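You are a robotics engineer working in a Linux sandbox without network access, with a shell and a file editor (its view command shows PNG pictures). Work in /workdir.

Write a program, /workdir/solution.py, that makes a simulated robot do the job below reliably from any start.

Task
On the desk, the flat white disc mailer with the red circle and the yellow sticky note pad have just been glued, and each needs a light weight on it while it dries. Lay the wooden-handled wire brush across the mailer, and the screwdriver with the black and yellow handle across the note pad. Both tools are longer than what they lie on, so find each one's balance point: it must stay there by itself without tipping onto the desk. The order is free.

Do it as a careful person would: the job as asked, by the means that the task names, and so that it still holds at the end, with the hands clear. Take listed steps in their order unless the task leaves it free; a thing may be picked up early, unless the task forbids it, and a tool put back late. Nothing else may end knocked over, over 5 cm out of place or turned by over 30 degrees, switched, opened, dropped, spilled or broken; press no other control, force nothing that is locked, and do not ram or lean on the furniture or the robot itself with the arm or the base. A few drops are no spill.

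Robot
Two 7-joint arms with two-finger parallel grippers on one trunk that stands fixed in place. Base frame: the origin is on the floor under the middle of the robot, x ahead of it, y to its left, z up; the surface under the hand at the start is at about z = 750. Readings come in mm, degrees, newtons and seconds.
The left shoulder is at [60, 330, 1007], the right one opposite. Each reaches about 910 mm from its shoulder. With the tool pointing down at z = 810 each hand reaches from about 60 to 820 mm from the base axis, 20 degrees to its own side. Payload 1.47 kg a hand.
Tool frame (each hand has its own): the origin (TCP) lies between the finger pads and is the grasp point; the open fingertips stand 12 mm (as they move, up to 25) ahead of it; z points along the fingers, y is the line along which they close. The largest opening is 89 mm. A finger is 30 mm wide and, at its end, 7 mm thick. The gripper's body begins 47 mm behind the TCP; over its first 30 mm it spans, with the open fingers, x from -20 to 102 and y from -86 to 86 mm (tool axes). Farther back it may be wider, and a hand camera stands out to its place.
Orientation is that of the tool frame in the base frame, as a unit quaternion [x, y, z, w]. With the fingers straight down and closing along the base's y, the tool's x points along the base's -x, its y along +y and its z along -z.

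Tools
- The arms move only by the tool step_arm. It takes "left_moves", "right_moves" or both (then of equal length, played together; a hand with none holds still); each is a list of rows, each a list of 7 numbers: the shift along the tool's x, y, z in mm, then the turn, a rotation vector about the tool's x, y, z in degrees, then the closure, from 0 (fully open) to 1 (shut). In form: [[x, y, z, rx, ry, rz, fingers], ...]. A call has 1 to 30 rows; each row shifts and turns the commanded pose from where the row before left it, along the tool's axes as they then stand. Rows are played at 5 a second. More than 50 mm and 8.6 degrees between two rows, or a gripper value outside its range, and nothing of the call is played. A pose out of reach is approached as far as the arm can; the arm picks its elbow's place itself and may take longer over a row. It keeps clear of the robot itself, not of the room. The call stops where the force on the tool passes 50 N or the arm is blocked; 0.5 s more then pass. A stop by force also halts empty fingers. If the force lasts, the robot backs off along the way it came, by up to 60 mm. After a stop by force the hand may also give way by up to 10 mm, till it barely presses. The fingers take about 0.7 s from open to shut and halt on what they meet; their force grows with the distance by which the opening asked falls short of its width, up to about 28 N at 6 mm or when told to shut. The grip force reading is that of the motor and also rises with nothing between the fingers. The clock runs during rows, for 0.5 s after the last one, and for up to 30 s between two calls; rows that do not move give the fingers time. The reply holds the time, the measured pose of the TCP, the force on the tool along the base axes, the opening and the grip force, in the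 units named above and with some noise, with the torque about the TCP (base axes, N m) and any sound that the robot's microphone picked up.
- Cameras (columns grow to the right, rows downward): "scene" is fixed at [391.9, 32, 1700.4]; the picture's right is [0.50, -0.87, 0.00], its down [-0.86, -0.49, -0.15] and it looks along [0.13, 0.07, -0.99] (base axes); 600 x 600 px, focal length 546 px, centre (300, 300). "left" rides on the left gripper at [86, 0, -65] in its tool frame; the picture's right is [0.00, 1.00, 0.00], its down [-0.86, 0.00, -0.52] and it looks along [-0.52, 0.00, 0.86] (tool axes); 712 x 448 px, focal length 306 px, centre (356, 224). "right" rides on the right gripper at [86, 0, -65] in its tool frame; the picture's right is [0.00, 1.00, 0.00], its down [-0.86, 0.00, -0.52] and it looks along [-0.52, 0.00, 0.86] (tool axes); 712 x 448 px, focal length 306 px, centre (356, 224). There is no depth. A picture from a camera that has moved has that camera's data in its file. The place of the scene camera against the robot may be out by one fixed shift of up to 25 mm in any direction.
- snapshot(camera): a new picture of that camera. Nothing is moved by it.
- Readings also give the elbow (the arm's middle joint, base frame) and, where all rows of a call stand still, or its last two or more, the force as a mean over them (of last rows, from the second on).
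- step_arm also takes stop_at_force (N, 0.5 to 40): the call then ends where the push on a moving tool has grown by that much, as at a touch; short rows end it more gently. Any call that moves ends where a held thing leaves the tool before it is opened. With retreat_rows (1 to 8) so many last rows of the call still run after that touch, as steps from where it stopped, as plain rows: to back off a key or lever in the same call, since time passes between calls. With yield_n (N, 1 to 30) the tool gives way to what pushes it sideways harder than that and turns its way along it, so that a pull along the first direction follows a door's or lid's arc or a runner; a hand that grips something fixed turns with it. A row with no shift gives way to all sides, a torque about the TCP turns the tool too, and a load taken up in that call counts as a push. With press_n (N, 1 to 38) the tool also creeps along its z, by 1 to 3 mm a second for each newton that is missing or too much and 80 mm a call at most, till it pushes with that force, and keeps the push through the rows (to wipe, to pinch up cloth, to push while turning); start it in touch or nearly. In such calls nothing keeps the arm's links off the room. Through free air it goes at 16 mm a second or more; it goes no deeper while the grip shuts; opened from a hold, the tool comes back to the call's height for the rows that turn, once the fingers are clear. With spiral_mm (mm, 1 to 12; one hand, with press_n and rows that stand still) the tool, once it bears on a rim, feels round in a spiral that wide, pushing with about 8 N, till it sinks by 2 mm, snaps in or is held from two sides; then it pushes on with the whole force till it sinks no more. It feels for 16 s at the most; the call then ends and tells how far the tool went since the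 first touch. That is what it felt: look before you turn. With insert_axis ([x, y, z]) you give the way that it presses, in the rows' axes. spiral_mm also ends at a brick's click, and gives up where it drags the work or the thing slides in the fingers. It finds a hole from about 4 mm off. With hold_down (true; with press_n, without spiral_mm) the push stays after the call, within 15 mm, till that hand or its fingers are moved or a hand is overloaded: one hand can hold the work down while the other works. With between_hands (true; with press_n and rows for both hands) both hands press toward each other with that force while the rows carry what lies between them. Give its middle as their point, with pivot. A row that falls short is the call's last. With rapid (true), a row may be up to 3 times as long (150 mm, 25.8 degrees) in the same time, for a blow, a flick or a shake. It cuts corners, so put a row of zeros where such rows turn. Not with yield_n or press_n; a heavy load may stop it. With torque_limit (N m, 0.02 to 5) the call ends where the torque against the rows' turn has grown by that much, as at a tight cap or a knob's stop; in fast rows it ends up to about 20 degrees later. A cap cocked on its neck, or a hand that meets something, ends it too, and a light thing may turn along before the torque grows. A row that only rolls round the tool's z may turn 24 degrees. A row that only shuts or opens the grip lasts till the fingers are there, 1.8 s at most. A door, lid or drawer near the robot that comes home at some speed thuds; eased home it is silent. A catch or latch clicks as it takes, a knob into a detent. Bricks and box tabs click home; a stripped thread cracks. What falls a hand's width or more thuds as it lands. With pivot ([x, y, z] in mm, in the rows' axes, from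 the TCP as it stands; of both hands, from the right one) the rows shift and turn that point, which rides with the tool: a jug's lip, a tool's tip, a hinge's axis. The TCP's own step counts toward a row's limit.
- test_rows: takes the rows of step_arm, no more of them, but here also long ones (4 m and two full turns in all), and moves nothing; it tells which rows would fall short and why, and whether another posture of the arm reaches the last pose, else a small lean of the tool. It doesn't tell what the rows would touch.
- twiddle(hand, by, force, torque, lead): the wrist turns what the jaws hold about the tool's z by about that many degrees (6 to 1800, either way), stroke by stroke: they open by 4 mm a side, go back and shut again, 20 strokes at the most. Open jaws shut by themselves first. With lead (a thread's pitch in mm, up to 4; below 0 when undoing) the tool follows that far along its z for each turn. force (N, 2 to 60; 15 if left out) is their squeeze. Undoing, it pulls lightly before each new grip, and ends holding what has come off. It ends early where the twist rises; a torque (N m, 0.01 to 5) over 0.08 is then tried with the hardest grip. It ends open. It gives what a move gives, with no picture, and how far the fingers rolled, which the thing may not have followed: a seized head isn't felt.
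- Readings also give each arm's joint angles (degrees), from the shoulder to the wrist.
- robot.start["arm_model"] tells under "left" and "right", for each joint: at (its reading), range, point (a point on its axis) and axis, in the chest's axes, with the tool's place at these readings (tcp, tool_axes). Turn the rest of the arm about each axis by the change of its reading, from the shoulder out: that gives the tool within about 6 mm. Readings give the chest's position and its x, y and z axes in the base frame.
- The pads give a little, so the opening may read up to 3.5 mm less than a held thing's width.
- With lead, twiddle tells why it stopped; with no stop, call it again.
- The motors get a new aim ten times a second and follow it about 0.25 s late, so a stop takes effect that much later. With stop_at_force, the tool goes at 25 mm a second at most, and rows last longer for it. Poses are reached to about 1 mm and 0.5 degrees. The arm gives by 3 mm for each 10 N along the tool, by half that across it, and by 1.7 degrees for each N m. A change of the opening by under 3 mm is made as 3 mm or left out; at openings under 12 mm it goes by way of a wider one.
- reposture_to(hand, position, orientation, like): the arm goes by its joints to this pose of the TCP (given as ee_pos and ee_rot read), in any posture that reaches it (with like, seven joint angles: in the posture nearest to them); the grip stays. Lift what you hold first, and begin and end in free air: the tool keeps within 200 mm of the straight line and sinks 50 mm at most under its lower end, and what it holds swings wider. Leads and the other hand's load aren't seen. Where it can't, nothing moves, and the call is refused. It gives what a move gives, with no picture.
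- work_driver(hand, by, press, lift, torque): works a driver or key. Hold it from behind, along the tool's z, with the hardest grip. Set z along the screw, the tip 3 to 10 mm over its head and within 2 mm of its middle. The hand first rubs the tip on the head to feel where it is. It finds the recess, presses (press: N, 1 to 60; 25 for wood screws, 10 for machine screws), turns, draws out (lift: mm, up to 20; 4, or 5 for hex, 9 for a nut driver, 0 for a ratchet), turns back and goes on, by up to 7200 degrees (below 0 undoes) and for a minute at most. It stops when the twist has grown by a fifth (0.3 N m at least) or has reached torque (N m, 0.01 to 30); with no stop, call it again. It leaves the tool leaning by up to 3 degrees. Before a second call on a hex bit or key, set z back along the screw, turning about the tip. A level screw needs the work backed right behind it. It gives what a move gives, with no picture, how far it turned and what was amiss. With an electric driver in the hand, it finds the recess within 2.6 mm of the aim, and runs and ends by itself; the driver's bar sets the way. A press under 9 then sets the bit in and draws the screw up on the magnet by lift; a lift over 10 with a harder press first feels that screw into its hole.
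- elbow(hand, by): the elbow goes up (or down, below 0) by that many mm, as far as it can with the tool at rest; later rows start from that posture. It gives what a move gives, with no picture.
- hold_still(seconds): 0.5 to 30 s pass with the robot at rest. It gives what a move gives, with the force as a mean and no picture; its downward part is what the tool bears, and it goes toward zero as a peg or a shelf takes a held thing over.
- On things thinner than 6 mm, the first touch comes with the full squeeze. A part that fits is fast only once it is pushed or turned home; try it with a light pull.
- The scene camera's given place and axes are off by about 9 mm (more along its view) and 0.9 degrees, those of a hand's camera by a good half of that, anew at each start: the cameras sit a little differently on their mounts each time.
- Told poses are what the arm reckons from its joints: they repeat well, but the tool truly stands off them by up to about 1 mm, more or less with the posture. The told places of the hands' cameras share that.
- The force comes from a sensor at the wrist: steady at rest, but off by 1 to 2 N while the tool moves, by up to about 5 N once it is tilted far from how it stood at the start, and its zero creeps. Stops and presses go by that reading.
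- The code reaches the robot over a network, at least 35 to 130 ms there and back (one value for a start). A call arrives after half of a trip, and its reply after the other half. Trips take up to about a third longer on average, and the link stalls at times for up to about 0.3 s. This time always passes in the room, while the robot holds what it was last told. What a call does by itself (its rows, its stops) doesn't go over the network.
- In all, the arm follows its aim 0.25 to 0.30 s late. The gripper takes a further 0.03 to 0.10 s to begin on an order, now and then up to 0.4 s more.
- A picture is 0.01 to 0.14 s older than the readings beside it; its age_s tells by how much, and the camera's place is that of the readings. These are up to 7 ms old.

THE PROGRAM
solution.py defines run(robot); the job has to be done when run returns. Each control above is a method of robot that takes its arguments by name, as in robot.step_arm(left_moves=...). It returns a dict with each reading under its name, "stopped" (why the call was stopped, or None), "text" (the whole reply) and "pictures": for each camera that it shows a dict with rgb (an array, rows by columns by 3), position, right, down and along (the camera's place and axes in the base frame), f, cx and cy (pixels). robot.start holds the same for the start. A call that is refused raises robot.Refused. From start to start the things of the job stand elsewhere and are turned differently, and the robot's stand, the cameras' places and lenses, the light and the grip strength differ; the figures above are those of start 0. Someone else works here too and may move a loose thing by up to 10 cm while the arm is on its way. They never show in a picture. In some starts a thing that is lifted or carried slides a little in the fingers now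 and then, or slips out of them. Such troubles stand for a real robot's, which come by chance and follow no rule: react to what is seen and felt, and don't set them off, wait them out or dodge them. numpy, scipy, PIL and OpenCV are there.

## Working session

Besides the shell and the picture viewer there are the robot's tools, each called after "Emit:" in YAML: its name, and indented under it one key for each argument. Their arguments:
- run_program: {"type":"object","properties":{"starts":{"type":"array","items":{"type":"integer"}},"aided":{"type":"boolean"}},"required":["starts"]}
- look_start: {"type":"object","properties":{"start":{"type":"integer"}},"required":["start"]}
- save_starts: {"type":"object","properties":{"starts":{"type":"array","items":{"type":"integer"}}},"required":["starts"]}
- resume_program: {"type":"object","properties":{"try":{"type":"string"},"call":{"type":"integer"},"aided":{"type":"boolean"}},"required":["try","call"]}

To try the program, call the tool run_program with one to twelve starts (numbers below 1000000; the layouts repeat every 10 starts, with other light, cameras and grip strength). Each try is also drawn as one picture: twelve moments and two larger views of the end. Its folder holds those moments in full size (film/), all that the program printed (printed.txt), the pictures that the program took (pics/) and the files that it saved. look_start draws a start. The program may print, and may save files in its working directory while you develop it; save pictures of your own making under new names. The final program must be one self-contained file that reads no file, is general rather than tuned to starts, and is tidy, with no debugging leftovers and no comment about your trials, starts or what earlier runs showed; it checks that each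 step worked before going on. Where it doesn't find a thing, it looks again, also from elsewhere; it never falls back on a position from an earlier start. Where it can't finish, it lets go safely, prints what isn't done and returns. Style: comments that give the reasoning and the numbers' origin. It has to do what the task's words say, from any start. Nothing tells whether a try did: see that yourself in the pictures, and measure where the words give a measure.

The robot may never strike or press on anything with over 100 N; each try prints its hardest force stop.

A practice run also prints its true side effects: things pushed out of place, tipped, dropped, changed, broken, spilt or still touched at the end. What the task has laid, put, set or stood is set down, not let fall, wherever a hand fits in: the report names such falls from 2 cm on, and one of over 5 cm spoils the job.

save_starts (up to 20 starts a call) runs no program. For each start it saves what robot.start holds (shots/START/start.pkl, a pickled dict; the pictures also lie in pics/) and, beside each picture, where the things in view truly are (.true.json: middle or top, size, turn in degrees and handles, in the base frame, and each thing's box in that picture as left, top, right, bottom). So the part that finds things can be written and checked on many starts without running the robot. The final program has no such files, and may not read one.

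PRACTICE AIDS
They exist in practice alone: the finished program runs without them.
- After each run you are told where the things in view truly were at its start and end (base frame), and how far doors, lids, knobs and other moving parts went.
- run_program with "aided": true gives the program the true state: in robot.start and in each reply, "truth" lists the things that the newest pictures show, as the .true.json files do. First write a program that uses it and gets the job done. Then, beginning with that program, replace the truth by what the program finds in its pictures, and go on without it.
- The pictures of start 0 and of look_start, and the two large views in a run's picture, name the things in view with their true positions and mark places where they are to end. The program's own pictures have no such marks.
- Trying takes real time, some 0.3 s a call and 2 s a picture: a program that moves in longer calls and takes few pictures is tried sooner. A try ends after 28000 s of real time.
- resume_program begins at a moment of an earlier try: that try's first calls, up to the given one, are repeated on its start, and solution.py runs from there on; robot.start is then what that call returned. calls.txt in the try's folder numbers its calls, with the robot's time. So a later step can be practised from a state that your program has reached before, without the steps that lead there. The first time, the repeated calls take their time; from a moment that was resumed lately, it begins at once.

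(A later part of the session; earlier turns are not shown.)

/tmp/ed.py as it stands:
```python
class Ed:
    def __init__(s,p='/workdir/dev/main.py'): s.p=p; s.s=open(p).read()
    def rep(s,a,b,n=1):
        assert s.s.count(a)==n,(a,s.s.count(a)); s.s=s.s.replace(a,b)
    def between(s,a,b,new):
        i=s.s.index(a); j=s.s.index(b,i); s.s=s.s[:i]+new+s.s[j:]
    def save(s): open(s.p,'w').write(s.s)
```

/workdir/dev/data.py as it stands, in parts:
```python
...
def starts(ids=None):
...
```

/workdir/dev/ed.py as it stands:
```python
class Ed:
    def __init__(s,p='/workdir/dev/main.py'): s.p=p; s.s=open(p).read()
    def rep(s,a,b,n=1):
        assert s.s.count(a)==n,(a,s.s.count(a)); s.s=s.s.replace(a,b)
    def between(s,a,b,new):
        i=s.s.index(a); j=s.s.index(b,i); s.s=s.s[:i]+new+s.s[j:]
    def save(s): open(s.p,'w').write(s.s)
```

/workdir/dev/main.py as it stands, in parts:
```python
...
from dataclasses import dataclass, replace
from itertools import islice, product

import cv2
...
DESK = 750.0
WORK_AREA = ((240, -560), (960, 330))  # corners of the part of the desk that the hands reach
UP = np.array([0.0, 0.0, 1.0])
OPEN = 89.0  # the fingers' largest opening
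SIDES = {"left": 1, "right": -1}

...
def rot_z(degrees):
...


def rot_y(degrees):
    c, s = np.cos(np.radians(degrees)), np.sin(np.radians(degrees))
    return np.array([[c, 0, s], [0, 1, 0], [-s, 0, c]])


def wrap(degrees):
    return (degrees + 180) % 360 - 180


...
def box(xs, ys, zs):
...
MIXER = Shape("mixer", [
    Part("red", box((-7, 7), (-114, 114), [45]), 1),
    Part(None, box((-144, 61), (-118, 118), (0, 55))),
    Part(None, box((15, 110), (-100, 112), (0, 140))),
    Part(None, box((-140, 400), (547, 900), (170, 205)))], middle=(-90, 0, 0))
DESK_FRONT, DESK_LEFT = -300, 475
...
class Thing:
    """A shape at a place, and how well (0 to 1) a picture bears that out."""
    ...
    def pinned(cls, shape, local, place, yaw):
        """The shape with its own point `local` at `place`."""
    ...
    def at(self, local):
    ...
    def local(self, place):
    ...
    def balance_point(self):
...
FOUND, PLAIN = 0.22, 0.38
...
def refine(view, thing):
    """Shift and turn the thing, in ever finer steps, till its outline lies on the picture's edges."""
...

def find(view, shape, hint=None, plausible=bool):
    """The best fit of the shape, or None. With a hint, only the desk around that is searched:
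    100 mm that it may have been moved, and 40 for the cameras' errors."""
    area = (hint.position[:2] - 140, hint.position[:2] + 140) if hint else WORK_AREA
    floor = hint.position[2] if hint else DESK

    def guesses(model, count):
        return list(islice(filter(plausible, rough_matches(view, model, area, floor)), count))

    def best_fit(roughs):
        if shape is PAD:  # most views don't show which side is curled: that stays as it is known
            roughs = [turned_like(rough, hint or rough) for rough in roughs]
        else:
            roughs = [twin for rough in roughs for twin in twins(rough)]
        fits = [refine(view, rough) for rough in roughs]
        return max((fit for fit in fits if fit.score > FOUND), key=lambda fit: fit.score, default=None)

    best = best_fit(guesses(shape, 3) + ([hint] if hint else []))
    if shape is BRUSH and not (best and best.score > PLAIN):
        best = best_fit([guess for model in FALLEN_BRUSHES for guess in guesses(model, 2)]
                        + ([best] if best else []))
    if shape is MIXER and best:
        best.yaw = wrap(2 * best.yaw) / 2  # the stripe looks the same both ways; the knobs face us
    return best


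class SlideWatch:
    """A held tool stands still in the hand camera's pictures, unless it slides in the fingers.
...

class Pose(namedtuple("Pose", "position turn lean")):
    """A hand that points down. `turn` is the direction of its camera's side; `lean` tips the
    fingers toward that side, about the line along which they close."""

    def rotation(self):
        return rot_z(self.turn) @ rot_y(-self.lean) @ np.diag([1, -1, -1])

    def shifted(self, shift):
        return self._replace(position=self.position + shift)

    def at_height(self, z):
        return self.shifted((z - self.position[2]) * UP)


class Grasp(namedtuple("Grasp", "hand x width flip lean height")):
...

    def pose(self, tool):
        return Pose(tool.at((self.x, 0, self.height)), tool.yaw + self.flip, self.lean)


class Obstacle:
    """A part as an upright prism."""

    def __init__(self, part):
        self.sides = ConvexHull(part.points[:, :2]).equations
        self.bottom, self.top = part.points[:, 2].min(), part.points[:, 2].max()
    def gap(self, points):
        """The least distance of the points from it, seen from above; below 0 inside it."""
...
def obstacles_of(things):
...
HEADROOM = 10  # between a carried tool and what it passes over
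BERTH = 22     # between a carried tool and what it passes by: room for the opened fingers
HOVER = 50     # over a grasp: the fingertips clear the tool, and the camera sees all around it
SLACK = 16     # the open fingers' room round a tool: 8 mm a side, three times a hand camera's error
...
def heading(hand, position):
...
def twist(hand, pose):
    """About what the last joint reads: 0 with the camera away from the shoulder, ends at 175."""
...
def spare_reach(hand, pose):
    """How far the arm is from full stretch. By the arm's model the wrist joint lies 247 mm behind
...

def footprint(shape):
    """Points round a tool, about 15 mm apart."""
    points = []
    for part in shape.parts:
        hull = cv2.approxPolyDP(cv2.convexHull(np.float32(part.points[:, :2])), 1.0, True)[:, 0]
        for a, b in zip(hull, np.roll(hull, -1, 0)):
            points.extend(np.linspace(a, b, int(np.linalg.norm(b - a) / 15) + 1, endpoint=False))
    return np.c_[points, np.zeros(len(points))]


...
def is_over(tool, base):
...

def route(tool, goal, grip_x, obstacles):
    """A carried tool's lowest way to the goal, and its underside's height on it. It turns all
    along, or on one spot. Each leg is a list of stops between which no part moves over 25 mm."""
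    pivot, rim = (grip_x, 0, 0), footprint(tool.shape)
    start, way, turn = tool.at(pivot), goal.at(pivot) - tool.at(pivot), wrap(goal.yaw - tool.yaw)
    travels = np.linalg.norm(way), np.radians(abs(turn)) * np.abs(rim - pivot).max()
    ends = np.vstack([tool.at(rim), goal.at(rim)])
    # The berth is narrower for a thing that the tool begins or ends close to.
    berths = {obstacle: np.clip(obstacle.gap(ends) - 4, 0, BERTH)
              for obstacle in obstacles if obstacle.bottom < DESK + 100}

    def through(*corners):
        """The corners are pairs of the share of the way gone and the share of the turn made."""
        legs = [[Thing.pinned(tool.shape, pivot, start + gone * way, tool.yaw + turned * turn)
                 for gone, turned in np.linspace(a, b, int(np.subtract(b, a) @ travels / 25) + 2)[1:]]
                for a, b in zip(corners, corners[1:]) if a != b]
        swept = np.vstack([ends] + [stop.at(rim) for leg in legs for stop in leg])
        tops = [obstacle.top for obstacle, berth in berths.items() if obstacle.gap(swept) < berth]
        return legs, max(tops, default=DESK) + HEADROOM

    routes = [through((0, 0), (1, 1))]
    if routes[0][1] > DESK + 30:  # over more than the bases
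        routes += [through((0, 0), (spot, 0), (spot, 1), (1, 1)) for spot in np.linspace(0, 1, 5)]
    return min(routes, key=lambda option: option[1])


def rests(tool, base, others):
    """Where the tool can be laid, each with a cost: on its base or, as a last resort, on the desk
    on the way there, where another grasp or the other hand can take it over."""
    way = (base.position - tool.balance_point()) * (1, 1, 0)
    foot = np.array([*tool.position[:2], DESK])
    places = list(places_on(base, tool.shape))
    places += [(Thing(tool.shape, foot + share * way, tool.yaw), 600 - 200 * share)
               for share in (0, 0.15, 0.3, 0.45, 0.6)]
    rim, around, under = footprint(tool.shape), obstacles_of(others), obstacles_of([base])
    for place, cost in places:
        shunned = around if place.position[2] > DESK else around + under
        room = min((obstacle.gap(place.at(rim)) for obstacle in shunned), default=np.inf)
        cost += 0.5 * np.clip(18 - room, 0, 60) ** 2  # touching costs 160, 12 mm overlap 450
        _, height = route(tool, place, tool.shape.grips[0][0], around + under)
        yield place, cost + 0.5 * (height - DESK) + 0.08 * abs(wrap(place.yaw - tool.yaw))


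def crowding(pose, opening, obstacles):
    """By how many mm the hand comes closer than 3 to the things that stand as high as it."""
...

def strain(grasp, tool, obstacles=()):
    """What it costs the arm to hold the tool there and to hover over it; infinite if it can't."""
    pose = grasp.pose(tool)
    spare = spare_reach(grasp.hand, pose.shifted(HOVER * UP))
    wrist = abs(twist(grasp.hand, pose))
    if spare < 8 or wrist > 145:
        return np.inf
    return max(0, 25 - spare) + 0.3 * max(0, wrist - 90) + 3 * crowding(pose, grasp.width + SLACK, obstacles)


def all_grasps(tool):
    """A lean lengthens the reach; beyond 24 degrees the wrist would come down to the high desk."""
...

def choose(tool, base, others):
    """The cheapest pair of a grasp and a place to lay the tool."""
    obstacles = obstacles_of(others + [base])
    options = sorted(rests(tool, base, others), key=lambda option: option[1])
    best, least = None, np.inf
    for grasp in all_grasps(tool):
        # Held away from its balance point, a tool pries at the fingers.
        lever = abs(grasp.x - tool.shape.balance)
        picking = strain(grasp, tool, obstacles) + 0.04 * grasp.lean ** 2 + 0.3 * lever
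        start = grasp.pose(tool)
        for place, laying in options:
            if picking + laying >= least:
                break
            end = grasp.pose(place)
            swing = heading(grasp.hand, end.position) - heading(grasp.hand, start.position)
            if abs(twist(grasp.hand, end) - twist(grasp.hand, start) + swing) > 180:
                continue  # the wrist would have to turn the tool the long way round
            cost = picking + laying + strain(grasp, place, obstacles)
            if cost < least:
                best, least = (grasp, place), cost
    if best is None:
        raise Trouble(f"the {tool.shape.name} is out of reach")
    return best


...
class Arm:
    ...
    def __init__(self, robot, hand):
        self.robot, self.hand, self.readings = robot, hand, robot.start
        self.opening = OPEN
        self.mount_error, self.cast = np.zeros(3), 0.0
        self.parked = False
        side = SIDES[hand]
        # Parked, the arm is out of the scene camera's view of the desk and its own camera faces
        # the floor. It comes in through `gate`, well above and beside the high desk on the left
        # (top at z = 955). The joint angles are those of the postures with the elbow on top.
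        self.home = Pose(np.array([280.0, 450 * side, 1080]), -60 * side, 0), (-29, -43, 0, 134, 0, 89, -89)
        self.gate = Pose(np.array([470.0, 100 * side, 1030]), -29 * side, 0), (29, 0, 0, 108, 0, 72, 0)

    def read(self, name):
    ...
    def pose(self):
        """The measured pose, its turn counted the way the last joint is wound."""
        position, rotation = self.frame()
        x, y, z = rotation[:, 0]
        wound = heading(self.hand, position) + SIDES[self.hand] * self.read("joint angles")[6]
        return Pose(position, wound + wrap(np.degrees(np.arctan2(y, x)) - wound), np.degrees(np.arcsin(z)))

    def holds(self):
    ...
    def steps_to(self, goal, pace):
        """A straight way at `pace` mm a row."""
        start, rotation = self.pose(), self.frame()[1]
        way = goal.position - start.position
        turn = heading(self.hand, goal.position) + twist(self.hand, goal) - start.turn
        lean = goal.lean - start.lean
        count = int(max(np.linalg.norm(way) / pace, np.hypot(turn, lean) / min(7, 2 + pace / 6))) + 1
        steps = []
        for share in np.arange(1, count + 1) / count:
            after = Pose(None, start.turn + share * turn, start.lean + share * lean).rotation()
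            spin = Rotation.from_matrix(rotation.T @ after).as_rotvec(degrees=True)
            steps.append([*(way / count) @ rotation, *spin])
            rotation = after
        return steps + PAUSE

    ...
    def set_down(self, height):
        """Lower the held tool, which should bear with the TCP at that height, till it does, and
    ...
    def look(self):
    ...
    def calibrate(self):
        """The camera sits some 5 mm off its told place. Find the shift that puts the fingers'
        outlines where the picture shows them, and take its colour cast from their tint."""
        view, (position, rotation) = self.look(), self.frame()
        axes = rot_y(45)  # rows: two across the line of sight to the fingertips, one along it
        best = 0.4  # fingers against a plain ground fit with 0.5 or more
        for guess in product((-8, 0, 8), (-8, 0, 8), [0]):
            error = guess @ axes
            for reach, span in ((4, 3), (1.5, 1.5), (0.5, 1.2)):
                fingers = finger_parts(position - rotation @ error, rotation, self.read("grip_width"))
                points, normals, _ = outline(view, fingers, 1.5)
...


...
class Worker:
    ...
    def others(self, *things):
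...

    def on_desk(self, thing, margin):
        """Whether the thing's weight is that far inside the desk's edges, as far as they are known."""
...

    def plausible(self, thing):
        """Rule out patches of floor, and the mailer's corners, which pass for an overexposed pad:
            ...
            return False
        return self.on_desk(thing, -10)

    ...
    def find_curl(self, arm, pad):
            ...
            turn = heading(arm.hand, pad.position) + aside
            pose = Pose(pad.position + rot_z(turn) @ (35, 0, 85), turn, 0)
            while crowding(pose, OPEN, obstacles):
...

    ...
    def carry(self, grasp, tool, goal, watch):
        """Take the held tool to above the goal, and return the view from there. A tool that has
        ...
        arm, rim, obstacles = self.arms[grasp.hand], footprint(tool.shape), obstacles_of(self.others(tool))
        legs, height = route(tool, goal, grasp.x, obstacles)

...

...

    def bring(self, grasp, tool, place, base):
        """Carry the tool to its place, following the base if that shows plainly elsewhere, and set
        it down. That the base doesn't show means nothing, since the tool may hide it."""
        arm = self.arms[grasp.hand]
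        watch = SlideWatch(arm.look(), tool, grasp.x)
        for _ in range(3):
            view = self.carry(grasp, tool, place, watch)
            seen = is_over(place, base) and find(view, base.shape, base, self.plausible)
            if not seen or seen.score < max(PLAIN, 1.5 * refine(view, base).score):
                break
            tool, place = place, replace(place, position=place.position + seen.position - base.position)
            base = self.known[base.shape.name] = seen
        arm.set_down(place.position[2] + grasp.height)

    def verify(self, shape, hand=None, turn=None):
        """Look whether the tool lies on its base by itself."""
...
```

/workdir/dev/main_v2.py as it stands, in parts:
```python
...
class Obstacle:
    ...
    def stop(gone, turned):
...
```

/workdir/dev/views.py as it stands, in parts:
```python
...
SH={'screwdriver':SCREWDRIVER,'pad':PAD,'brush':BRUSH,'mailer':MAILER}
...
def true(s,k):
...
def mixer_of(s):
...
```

```bash
cd /workdir; python - <<'E'
import sys; sys.path.insert(0,'dev')
from ed import Ed
e=Ed()
e.rep('''def find(view, shape, hint=None, plausible=bool):
    """The best fit of the shape, or None. With a hint, only the desk around that is searched:
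    100 mm that it may have been moved, and 40 for the cameras' errors."""''','''def find(view, shape, hint=None, plausible=bool, least=FOUND):
    """The shape's best fit with a score above `least`, or None. With a hint, only the desk around
    that is searched: 100 mm that it may have been moved, and 40 for the cameras' errors."""''')
e.rep('fit.score > FOUND), key','fit.score > least), key')
e.rep('''def choose(tool, base, others):
    """The cheapest pair of a grasp and a place to lay the tool."""''','''def choose(tool, base, others, held=None):
    """The cheapest pair of a grasp (`held`, if the tool is in hand) and a place to lay the tool."""''')
e.rep('for grasp in all_grasps(tool):','for grasp in [held] if held else all_grasps(tool):')
e.between('    def bring(self','        arm.set_down(place.position[2] + grasp.height)','''    def bring(self, grasp, tool, place, base):
        """Carry the tool to its place, following the base if that was moved, and set it down."""
        arm = self.arms[grasp.hand]
        watch = SlideWatch(arm.look(), tool, grasp.x)
        for _ in range(4):
            view = self.carry(grasp, tool, place, watch)
            # The tool hides much of the base, so what counts is a far better fit elsewhere.
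            least = 0.1 + 1.5 * refine(view, base).score
            moved = is_over(place, base) and find(view, base.shape, base, self.plausible, least)
            if not moved:
                break
            tool = place
            base = self.known[base.shape.name] = moved
            _, place = choose(tool, base, self.others(tool, base), grasp)
''')
e.save()
E
cat >> dev/x_moved.py <<'E'
_br=Worker.bring
Worker.bring=lambda self,g,t,p,b:_br(self,g,t,p,self.known[b.shape.name])
E
cat dev/t_plan.py; cat > dev/t_moved.py <<'E'
"""The planner on the ten layouts with one thing moved as the other worker does."""
import sys; sys.path.insert(0,'/workdir/dev')
import t_rand; from t_rand import *
S0={int(s['id'][:-1]):s for s in starts(range(10)) if s['cam']=='scene'}
def layout(seed):
    r=np.random.default_rng(seed); s=S0[seed%10]; K={k:true(s,k) for k in SH}; mx=K['mixer']=mixer_of(s)
    for t in K.values(): t.position[2]=DESK
    k=list(SH)[seed//10%4]
    for _ in range(300):
        t=Thing(SH[k],K[k].position+rot_z(r.uniform(0,360))[:,0]*r.uniform(50,100),K[k].yaw+r.uniform(-15,15)); P=t.at(footprint(t.shape)); L=mx.local(P)
        if L[:,0].min()>DESK_FRONT-20 and L[:,1].max()<DESK_LEFT+35 and mx.local(t.position)[1]<DESK_LEFT-25 and min(o.gap(P) for o in obstacles_of([v for j,v in K.items() if j!=k]) if o.bottom<800)>10: K[k]=t; break
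    return K
t_rand.layout=layout
if __name__=='__main__':
    with Pool(2) as P: R=P.map(one,range(int(sys.argv[1])))
    print('; '.join(f'{s}{list(SH)[s//10%4][0]}: '+','.join(o) for s,o in R if o))
E
time python dev/t_moved.py 320
```

```text
import sys,time; sys.path.insert(0,'/workdir/dev')
from views import *
def plan(K,out=True):
    res=[]
    for a,b in(('screwdriver','pad'),('brush','mailer')):
        t0=time.process_time(); O=[v for k,v in K.items() if k not in(a,b)]; g,r=choose(K[a],K[b],O); ob=obstacles_of(O+[K[b]])
        room=min(o.gap(r.at(footprint(r.shape))) for o in obstacles_of(O)); st,h=route(K[a],r,g.x,ob); cr=[crowding(g.pose(t),g.width+SLACK,ob) for t in(K[a],r)]
        if out: print(a[:3],g.hand[0],g[1:],'turn %.0f legs %d h %.0f room %.0f crowd %.0f %.0f'%(wrap(r.yaw-K[a].yaw),len(st),h-DESK,room,*cr),'slant %.0f'%slant_on_pad(r,K[b]) if b=='pad' else '',K[b].local(r.balance_point())[:2].round(),'%.1fs'%(time.process_time()-t0),end=' | ')
        res.append((lies_well(r,K[b]),h-DESK,room,*cr)); K[a]=r
    if out: print()
    return res
def layouts():
    for s in starts(range(10)):
        if s['cam']=='scene': yield dict({k:Thing(SH[k],np.array([*true(s,k).position[:2],DESK]),true(s,k).yaw) for k in SH},mixer=mixer_of(s))
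if __name__=='__main__':
    for K in layouts(): plan(K)
1s: scr0 h16 mix74 cr19/3/0 e34; 8s: scr0 h16 mix54 cr0/0/0 e4; 9s: scr0 h65 mix17 cr0/0/0 e91; 40s: scr0 h16 mix43 cr0/0/0 e3; 44s: scr0 h28 mix43 cr3/0/0 e71; 46s: scr0 h21 mix19 cr0/0/4 e83; 53p: scr0 h65 mix13 cr0/0/0 e83; 63b: bru0 h22 pad132 cr3/0/0 e216; 86s: scr0 h21 mix19 cr0/0/4 e94; 89s: scr0 h65 mix17 cr0/0/0 e91; 113m: scr0 h16 mix21 cr6/0/0 e48; 117m: scr0 h28 mix45 cr4/0/0 e44; 128s: scr0 h16 mix54 cr0/0/0 e10; 139p: scr0 h28 mix5 cr0/0/0 e70; 166s: scr0 h28 mix19 cr0/0/4 e34; 169s: scr0 h65 mix17 cr0/0/0 e54; 213p: scr0 h21 mix16 cr0/0/4 e78; 241s: scr0 h16 mix74 cr4/0/0 e32; 248s: scr0 h16 mix54 cr0/0/0 e3; 249s: scr0 h65 mix17 cr0/0/0 e91; 289s: scr0 h65 mix17 cr0/0/0 e91
real	2m26.278s
user	4m42.995s
sys	0m0.775s
```

```bash
cd /workdir; python - <<'E'
import sys; sys.path.insert(0,'dev')
from ed import Ed
e=Ed()
e.between('class Pose(','    def shifted(self','''class Pose(namedtuple("Pose", "position turn lean bank", defaults=(0, 0))):
    """A hand that points down. `turn` is the direction of its camera's side; `lean` tips the
    fingers toward that side, about the line along which they close, and `bank` across it."""

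    def rotation(self):
        return Rotation.from_euler("ZXY", (self.turn, self.bank, -self.lean), degrees=True).as_matrix() @ DOWN

''')
e.rep('''UP = np.array([0.0, 0.0, 1.0])
''','''UP = np.array([0.0, 0.0, 1.0])
DOWN = np.diag([1.0, -1.0, -1.0])  # the rotation of a hand that points down with its camera ahead
''')
e.between('def rot_y(','def wrap(','')
e.rep('''        axes = rot_y(45)  # rows: two across the line of sight to the fingertips, one along it
''','''        # Rows: two across the line of sight to the fingertips, and one along it.
        axes = Rotation.from_euler("y", 45, degrees=True).as_matrix()
''')
e.rep('''    def pose(self, tool):
        return Pose(tool.at((self.x, 0, self.height)), tool.yaw + self.flip, self.lean)
''','''    def pose(self, tool):
        """Where the lean doesn't give enough reach, the hand banks too. The tool rolls along with
        it, and the brush would topple at about 26 degrees."""
        for bank in (0, 6, -6, 12, -12, 18, -18):
            pose = Pose(tool.at((self.x, 0, self.height)), tool.yaw + self.flip, self.lean, bank)
            if spare_reach(self.hand, pose.at_height(DESK + self.height + HOVER)) > 8:
                break
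        return pose
''')
e.rep('''    spare = spare_reach(grasp.hand, pose.shifted(HOVER * UP))
    wrist = abs(twist(grasp.hand, pose))
    if spare < 8 or wrist > 145:
        return np.inf
    return max(0, 25 - spare) + 0.3 * max(0, wrist - 90) + 3 * crowding(pose, grasp.width + SLACK, obstacles)
''','''    spare = spare_reach(grasp.hand, pose.shifted(HOVER * UP))
    wrist = abs(twist(grasp.hand, pose))
    if spare < 6 or wrist > 145:
        return np.inf
    return (max(0, 25 - spare) + 0.3 * max(0, wrist - 90) + 8 * abs(pose.bank)
            + 3 * crowding(pose, grasp.width + SLACK, obstacles))
''')
e.rep('def strain(grasp, tool, obstacles=()):','def strain(grasp, tool, obstacles):')
e.rep('''        x, y, z = rotation[:, 0]
        wound = heading(self.hand, position) + SIDES[self.hand] * self.read("joint angles")[6]
        return Pose(position, wound + wrap(np.degrees(np.arctan2(y, x)) - wound), np.degrees(np.arcsin(z)))
''','''        turn, bank, tilt = Rotation.from_matrix(rotation @ DOWN).as_euler("ZXY", degrees=True)
        wound = heading(self.hand, position) + SIDES[self.hand] * self.read("joint angles")[6]
        return Pose(position, wound + wrap(turn - wound), -tilt, bank)
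''')
e.rep('''        turn = heading(self.hand, goal.position) + twist(self.hand, goal) - start.turn
        lean = goal.lean - start.lean
        count = int(max(np.linalg.norm(way) / pace, np.hypot(turn, lean) / min(7, 2 + pace / 6))) + 1
''','''        goal = goal._replace(turn=heading(self.hand, goal.position) + twist(self.hand, goal))
        angles = np.subtract(goal[1:], start[1:])
        count = int(max(np.linalg.norm(way) / pace, np.linalg.norm(angles) / min(7, 2 + pace / 6))) + 1
''')
e.rep('Pose(None, start.turn + share * turn, start.lean + share * lean).rotation()','Pose(None, *(start[1:] + share * angles)).rotation()')
e.rep('-60 * side, 0), (-29','-60 * side), (-29')
e.rep('-29 * side, 0), (29','-29 * side), (29')
e.rep('@ (35, 0, 85), turn, 0)','@ (35, 0, 85), turn)')
# route: fingers in the rim, narrow berth for the mixer
e.rep('''    pivot, rim = (grip_x, 0, 0), footprint(tool.shape)
''','''    pivot = (grip_x, 0, 0)
    rim = np.vstack([footprint(tool.shape), pivot + box((-15, 15), (-31, 31), [0])])  # with the fingers
''')
e.rep('''    # The berth is narrower for a thing that the tool begins or ends close to.
    berths = {obstacle: np.clip(obstacle.gap(ends) - 4, 0, BERTH)
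              for obstacle in obstacles if obstacle.bottom < DESK + 100}
''','''    # The berth is narrower for a thing that the tool begins or ends close to, and for the mixer:
    # from above that, a tool that slips would fall too far.
    berths = {obstacle: np.clip(obstacle.gap(ends) - 4, 0, BERTH if obstacle.top < DESK + 45 else 8)
              for obstacle in obstacles if obstacle.bottom < DESK + 100}
''')
e.save()
E
python dev/t_plan.py; time python dev/t_moved.py 320; time python dev/t_rand.py 120
```

```text
scr l (-42, 33, 180, 0, 29) turn 49 legs 1 h 21 room 43 crowd 0 0 slant 5 [-6. 13.] 0.2s | bru l (35, 30, 0, 8, 29) turn 0 legs 1 h 22 room 75 crowd 0 0  [0. 0.] 0.4s | 
scr r (-42, 33, 0, 0, 29) turn -13 legs 3 h 21 room 74 crowd 0 0 slant 5 [ 6. 13.] 0.7s | bru r (35, 30, 180, 8, 29) turn 4 legs 1 h 22 room 60 crowd 0 0  [0. 0.] 0.3s | 
scr l (-42, 33, 180, 0, 29) turn -66 legs 2 h 21 room 23 crowd 0 0 slant 15 [-6. 13.] 0.4s | bru l (-25, 21, 0, 16, 29) turn -1 legs 1 h 22 room 89 crowd 0 0  [0. 0.] 0.4s | 
scr l (-42, 33, 180, 0, 29) turn 60 legs 1 h 21 room 21 crowd 0 0 slant 5 [-6. 13.] 0.7s | bru l (35, 30, 0, 0, 29) turn -1 legs 1 h 22 room 110 crowd 0 0  [0. 0.] 0.2s | 
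scr r (-42, 33, 180, 0, 29) turn 30 legs 1 h 22 room 62 crowd 0 0 slant 5 [-6. 13.] 0.4s | bru l (35, 30, 0, 16, 29) turn 3 legs 1 h 22 room 116 crowd 0 0  [0. 0.] 0.2s | 
scr l (-42, 33, 0, 0, 29) turn -7 legs 1 h 21 room 15 crowd 0 0 slant 5 [-6. 13.] 0.3s | bru l (35, 30, 0, 0, 29) turn -14 legs 1 h 22 room 27 crowd 0 0  [0. 0.] 0.3s | 
scr r (-42, 33, 0, 0, 29) turn -156 legs 2 h 22 room 22 crowd 0 0 slant 15 [ 6. 13.] 0.7s | bru l (35, 30, 180, 0, 29) turn -1 legs 1 h 22 room 127 crowd 0 0  [0. 0.] 0.2s | 
scr l (-42, 33, 180, 0, 29) turn 38 legs 1 h 28 room 45 crowd 0 0 slant 15 [ 6. 13.] 0.4s | bru l (35, 30, 0, 8, 29) turn -1 legs 1 h 22 room 98 crowd 0 0  [0. 0.] 0.3s | 
scr r (-42, 33, 180, 0, 29) turn -60 legs 1 h 21 room 54 crowd 0 0 slant 15 [-6. 13.] 0.4s | bru l (35, 30, 0, 0, 29) turn 0 legs 1 h 22 room 129 crowd 0 0  [0. 0.] 0.2s | 
scr r (-42, 33, 0, 0, 29) turn -158 legs 2 h 22 room 17 crowd 0 0 slant 42 [ 4. 12.] 0.7s | bru l (35, 30, 180, 0, 29) turn -1 legs 1 h 22 room 131 crowd 0 0  [0. 0.] 0.3s | 
1s: scr0 h46 mix74 cr19/0/0 e34; 8s: scr0 h21 mix54 cr0/0/0 e4; 9s: scr0 h65 mix17 cr0/0/0 e91; 40s: scr0 h21 mix43 cr0/0/0 e3; 44s: scr0 h22 mix43 cr3/0/0 e71; 46s: scr0 h65 mix22 cr0/0/0 e86; 53p: scr0 h65 mix13 cr0/0/0 e83; 63b: bru0 h22 pad132 cr3/0/0 e216; 86s: scr0 h65 mix22 cr0/0/0 e96; 89s: scr0 h65 mix17 cr0/0/0 e91; 113m: scr0 h21 mix21 cr6/0/0 e48; 117m: scr0 h28 mix45 cr4/0/0 e44; 128s: scr0 h21 mix54 cr0/0/0 e10; 139p: scr0 h28 mix5 cr0/0/0 e70; 169s: scr0 h65 mix17 cr0/0/0 e54; 241s: scr0 h21 mix74 cr4/0/0 e34; 248s: scr0 h21 mix54 cr0/0/0 e3; 249s: scr0 h65 mix17 cr0/0/0 e91; 289s: scr0 h65 mix17 cr0/0/0 e91
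1: scr0 h28 mix22 cr3/0/0 e39; 10: scr0 h22 mix20 cr2/0/0 e52; 16: scr0 h28 mix15 cr0/0/4 e89; 17: scr0 h28 mai16 cr3/0/0 e99; 20: scr0 h65 mix54 cr0/0/0 e68; 22: scr0 h65 mix5 cr0/0/0 e45; 23: bru0 h22 mix209 cr4/0/0 e155; 25: scr0 h65 mix33 cr0/0/0 e109; 26: scr0 h65 mix21 cr0/0/0 e55; 27: scr0 h65 mix38 cr0/0/0 e42; 30: bru0 h22 pad220 cr14/0/0 e222; 39: bru0 h22 scr51 cr7/0/0 e280; 45: bru0 h22 mix50 cr7/0/0 e266; 53: scr0 h65 mix-2 cr0/0/0 e17; 54: scr0 h28 mai5 cr0/0/0 e58; 56: scr0 h65 mix23 cr0/0/0 e68; 61: scr0 h50 bru18 cr4/0/0 e31; 62: bru0 h22 pad90 cr13/0/0 e327; 67: scr0 h28 mix4 cr0/0/0 e96; 76: scr0 h21 mix18 cr10/0/0 e66; 77: scr0 h50 mix18 cr18/0/0 e44; 79: scr0 h28 mix24 cr14/0/0 e53; 81: scr0 h65 mix20 cr0/0/0 e53; 87: scr0 h65 mix15 cr0/0/0 e57,bru0 h22 mix149 cr4/0/0 e186; 88: scr0 h46 mix4 cr0/0/0 e74; 92: scr0 h46 mai39 cr12/0/0 e34; 103: scr0 h65 mix17 cr0/0/0 e72; 107: scr0 h65 mix17 cr0/0/0 e75; 114: scr0 h46 mix43 cr6/39/0 e61; 117: scr0 h22 mix62 cr10/0/0 e58
real	2m31.230s
user	4m51.451s
sys	0m0.716s

real	1m8.394s
user	2m10.475s
sys	0m0.569s
```

```bash
cd /workdir; python - <<'E'
import sys; sys.path.insert(0,'dev')
from ed import Ed
e=Ed()
e.between('def route(','def rests(','''def on_desk(thing, others, margin):
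    """Whether the thing's weight is that far inside the desk's edges, if the mixer tells them."""
    places = [other.local(thing.balance_point()) for other in others if other.shape is MIXER]
    return all(x > DESK_FRONT + margin and y < DESK_LEFT - margin for x, y, _ in places)


def route(tool, goal, grip_x, others):
    """A carried tool's lowest way to the goal, and its underside's height on it. The way is a list
    of legs, and each of those a list of stops between which no part moves over 25 mm."""
    pivot = (grip_x, 0, 0)
    rim = np.vstack([footprint(tool.shape), pivot + box((-15, 15), (-31, 31), [0])])  # with the fingers
    ends = np.vstack([tool.at(rim), goal.at(rim)])
    # The berth is narrower for a thing that the tool begins or ends close to.
    berths = {obstacle: np.clip(obstacle.gap(ends) - 4, 0, BERTH)
              for obstacle in obstacles_of(others) if obstacle.bottom < DESK + 100}

    def leg(first, last):
        way, turn = last.at(pivot) - first.at(pivot), wrap(last.yaw - first.yaw)
        travel = np.linalg.norm(way) + np.radians(abs(turn)) * np.abs(rim - pivot).max()
        return [Thing.pinned(tool.shape, pivot, first.at(pivot) + share * way, first.yaw + share * turn)
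                for share in np.linspace(0, 1, int(travel / 25) + 2)[1:]]

    def through(*corners):
        legs = [leg(*pair) for pair in zip(corners, corners[1:])]
        swept = np.vstack([ends] + [stop.at(rim) for stops in legs for stop in stops])
        tops = [obstacle.top for obstacle, berth in berths.items() if obstacle.gap(swept) < berth]
        return legs, max(tops, default=DESK) + HEADROOM

    # It goes straight and turns all along. If that takes it over more than the bases, it turns on
    # one spot instead, on the line or beside it.
    best, way = through(tool, goal), goal.at(pivot) - tool.at(pivot)
    across = np.cross(UP, way) / (np.linalg.norm(way) + 1)
    for aside, share in product((0, 30, -30, 60, -60), (0, 0.25, 0.5, 0.75, 1, -0.25, -0.5)):
        if best[1] <= DESK + 30:
            break
        spot = tool.at(pivot) + share * way + aside * across
        turning = [Thing.pinned(tool.shape, pivot, spot, end.yaw) for end in (tool, goal)]
        if all(on_desk(each, others, 30) for each in turning):
            best = min(best, through(tool, *turning, goal), key=lambda option: option[1])
    return best


''')
e.rep('''        _, height = route(tool, place, tool.shape.grips[0][0], around + under)
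        yield place, cost + 0.5 * (height - DESK) + 0.08 * abs(wrap(place.yaw - tool.yaw))
''','''        yield place, cost + 0.08 * abs(wrap(place.yaw - tool.yaw))
''')
e.rep('''    best, least = None, np.inf
    for grasp in [held]''','''
    @cache
    def carrying(place):
        return 0.5 * (route(tool, place, tool.shape.grips[0][0], others + [base])[1] - DESK - 20)

    best, least = None, np.inf
    for grasp in [held]''')
e.rep('''            if cost < least:
                best, least = (grasp, place), cost
''','''            if cost < least and cost + carrying(place) < least:
                best, least = (grasp, place), cost + carrying(place)
''')
e.rep('from itertools import islice, product\n','from functools import cache\nfrom itertools import islice, product\n')
e.rep('def footprint(shape):','@cache\ndef footprint(shape):')
e.between('    def on_desk(self','    def plausible(self','')
e.rep('return self.on_desk(thing, -10)','return on_desk(thing, self.others(thing), -10)')
e.rep('legs, height = route(tool, goal, grasp.x, obstacles)','legs, height = route(tool, goal, grasp.x, self.others(tool))')
e.save()
E
sed -i 's/route(K\[a\],r,g.x,ob)/route(K[a],r,g.x,O+[K[b]])/' dev/t_plan.py dev/t_rand.py
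python dev/t_plan.py; time python dev/t_moved.py 320; time python dev/t_rand.py 120
```

```text
scr l (-42, 33, 180, 0, 29) turn 49 legs 1 h 21 room 43 crowd 0 0 slant 5 [-6. 13.] 0.1s | bru l (35, 30, 0, 8, 29) turn 0 legs 1 h 22 room 75 crowd 0 0  [0. 0.] 0.1s | 
scr r (-42, 33, 0, 0, 29) turn -3 legs 1 h 21 room 95 crowd 0 0 slant -5 [ 6. 14.] 0.5s | bru r (35, 30, 180, 8, 29) turn 4 legs 1 h 22 room 60 crowd 0 0  [0. 0.] 0.1s | 
scr l (-42, 33, 180, 0, 29) turn -66 legs 3 h 21 room 23 crowd 0 0 slant 15 [-6. 13.] 0.1s | bru l (-25, 21, 0, 16, 29) turn -1 legs 1 h 22 room 89 crowd 0 0  [0. 0.] 0.1s | 
scr l (-42, 33, 180, 0, 29) turn 60 legs 1 h 21 room 21 crowd 0 0 slant 5 [-6. 13.] 0.1s | bru l (35, 30, 0, 0, 29) turn -1 legs 1 h 22 room 110 crowd 0 0  [0. 0.] 0.1s | 
scr r (-42, 33, 180, 0, 29) turn 30 legs 1 h 22 room 62 crowd 0 0 slant 5 [-6. 13.] 0.1s | bru l (35, 30, 0, 16, 29) turn 3 legs 1 h 22 room 116 crowd 0 0  [0. 0.] 0.1s | 
scr l (-42, 33, 0, 0, 29) turn -7 legs 1 h 21 room 15 crowd 0 0 slant 5 [-6. 13.] 0.0s | bru l (35, 30, 0, 0, 29) turn -14 legs 1 h 22 room 27 crowd 0 0  [0. 0.] 0.0s | 
scr r (-42, 33, 0, 0, 29) turn -156 legs 3 h 22 room 22 crowd 0 0 slant 15 [ 6. 13.] 0.1s | bru l (35, 30, 180, 0, 29) turn -1 legs 1 h 22 room 127 crowd 0 0  [0. 0.] 0.0s | 
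scr l (-42, 33, 180, 0, 29) turn 38 legs 1 h 28 room 45 crowd 0 0 slant 15 [ 6. 13.] 0.2s | bru l (35, 30, 0, 8, 29) turn -1 legs 1 h 22 room 98 crowd 0 0  [0. 0.] 0.1s | 
scr r (-42, 33, 180, 0, 29) turn -60 legs 1 h 21 room 54 crowd 0 0 slant 15 [-6. 13.] 0.1s | bru l (35, 30, 0, 0, 29) turn 0 legs 1 h 22 room 129 crowd 0 0  [0. 0.] 0.1s | 
scr r (-42, 33, 0, 0, 29) turn -158 legs 3 h 22 room 17 crowd 0 0 slant 42 [ 4. 12.] 0.0s | bru l (35, 30, 180, 0, 29) turn -1 legs 1 h 22 room 131 crowd 0 0  [0. 0.] 0.1s | 
1s: scr0 h46 mix74 cr19/0/0 e34; 8s: scr0 h21 mix54 cr0/0/0 e4; 40s: scr0 h21 mix43 cr0/0/0 e3; 44s: scr0 h22 mix43 cr3/0/0 e71; 63b: bru0 h22 pad132 cr3/0/0 e216; 117m: scr0 h28 mix45 cr4/0/0 e44; 128s: scr0 h21 mix54 cr0/0/0 e10; 139p: scr0 h28 mix5 cr0/0/0 e65; 241s: scr0 h21 mix74 cr4/0/0 e34; 248s: scr0 h21 mix54 cr0/0/0 e3
1: scr0 h28 mix22 cr3/0/0 e39; 10: scr0 h22 mix20 cr2/0/0 e52; 16: scr0 h46 mix15 cr0/0/4 e89; 17: scr0 h28 mai16 cr3/0/0 e99; 22: scr0 h65 mix5 cr0/0/0 e45; 23: bru0 h22 mix209 cr4/0/0 e155; 30: bru0 h22 pad220 cr14/0/0 e222; 39: bru0 h22 scr51 cr7/0/0 e280; 45: bru0 h22 mix50 cr7/0/0 e266; 53: scr0 h65 mix-2 cr0/0/0 e17; 54: scr0 h28 mai5 cr0/0/0 e58; 61: scr0 h50 bru18 cr4/0/0 e31; 62: bru0 h22 pad90 cr13/0/0 e327; 67: scr0 h28 mix4 cr0/0/0 e96; 76: scr0 h21 mix18 cr10/0/0 e66; 77: scr0 h46 mix23 cr18/0/0 e44; 79: scr0 h28 mix24 cr14/0/0 e53; 87: bru0 h22 mix149 cr4/0/0 e186; 88: scr0 h46 mix4 cr0/0/0 e74; 92: scr0 h46 mai39 cr12/0/0 e34; 114: scr0 h50 mix43 cr6/0/0 e61; 117: scr0 h22 mix62 cr10/0/0 e58
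real	0m52.196s
user	1m32.731s
sys	0m0.722s

real	0m23.750s
user	0m42.686s
sys	0m0.345s
```

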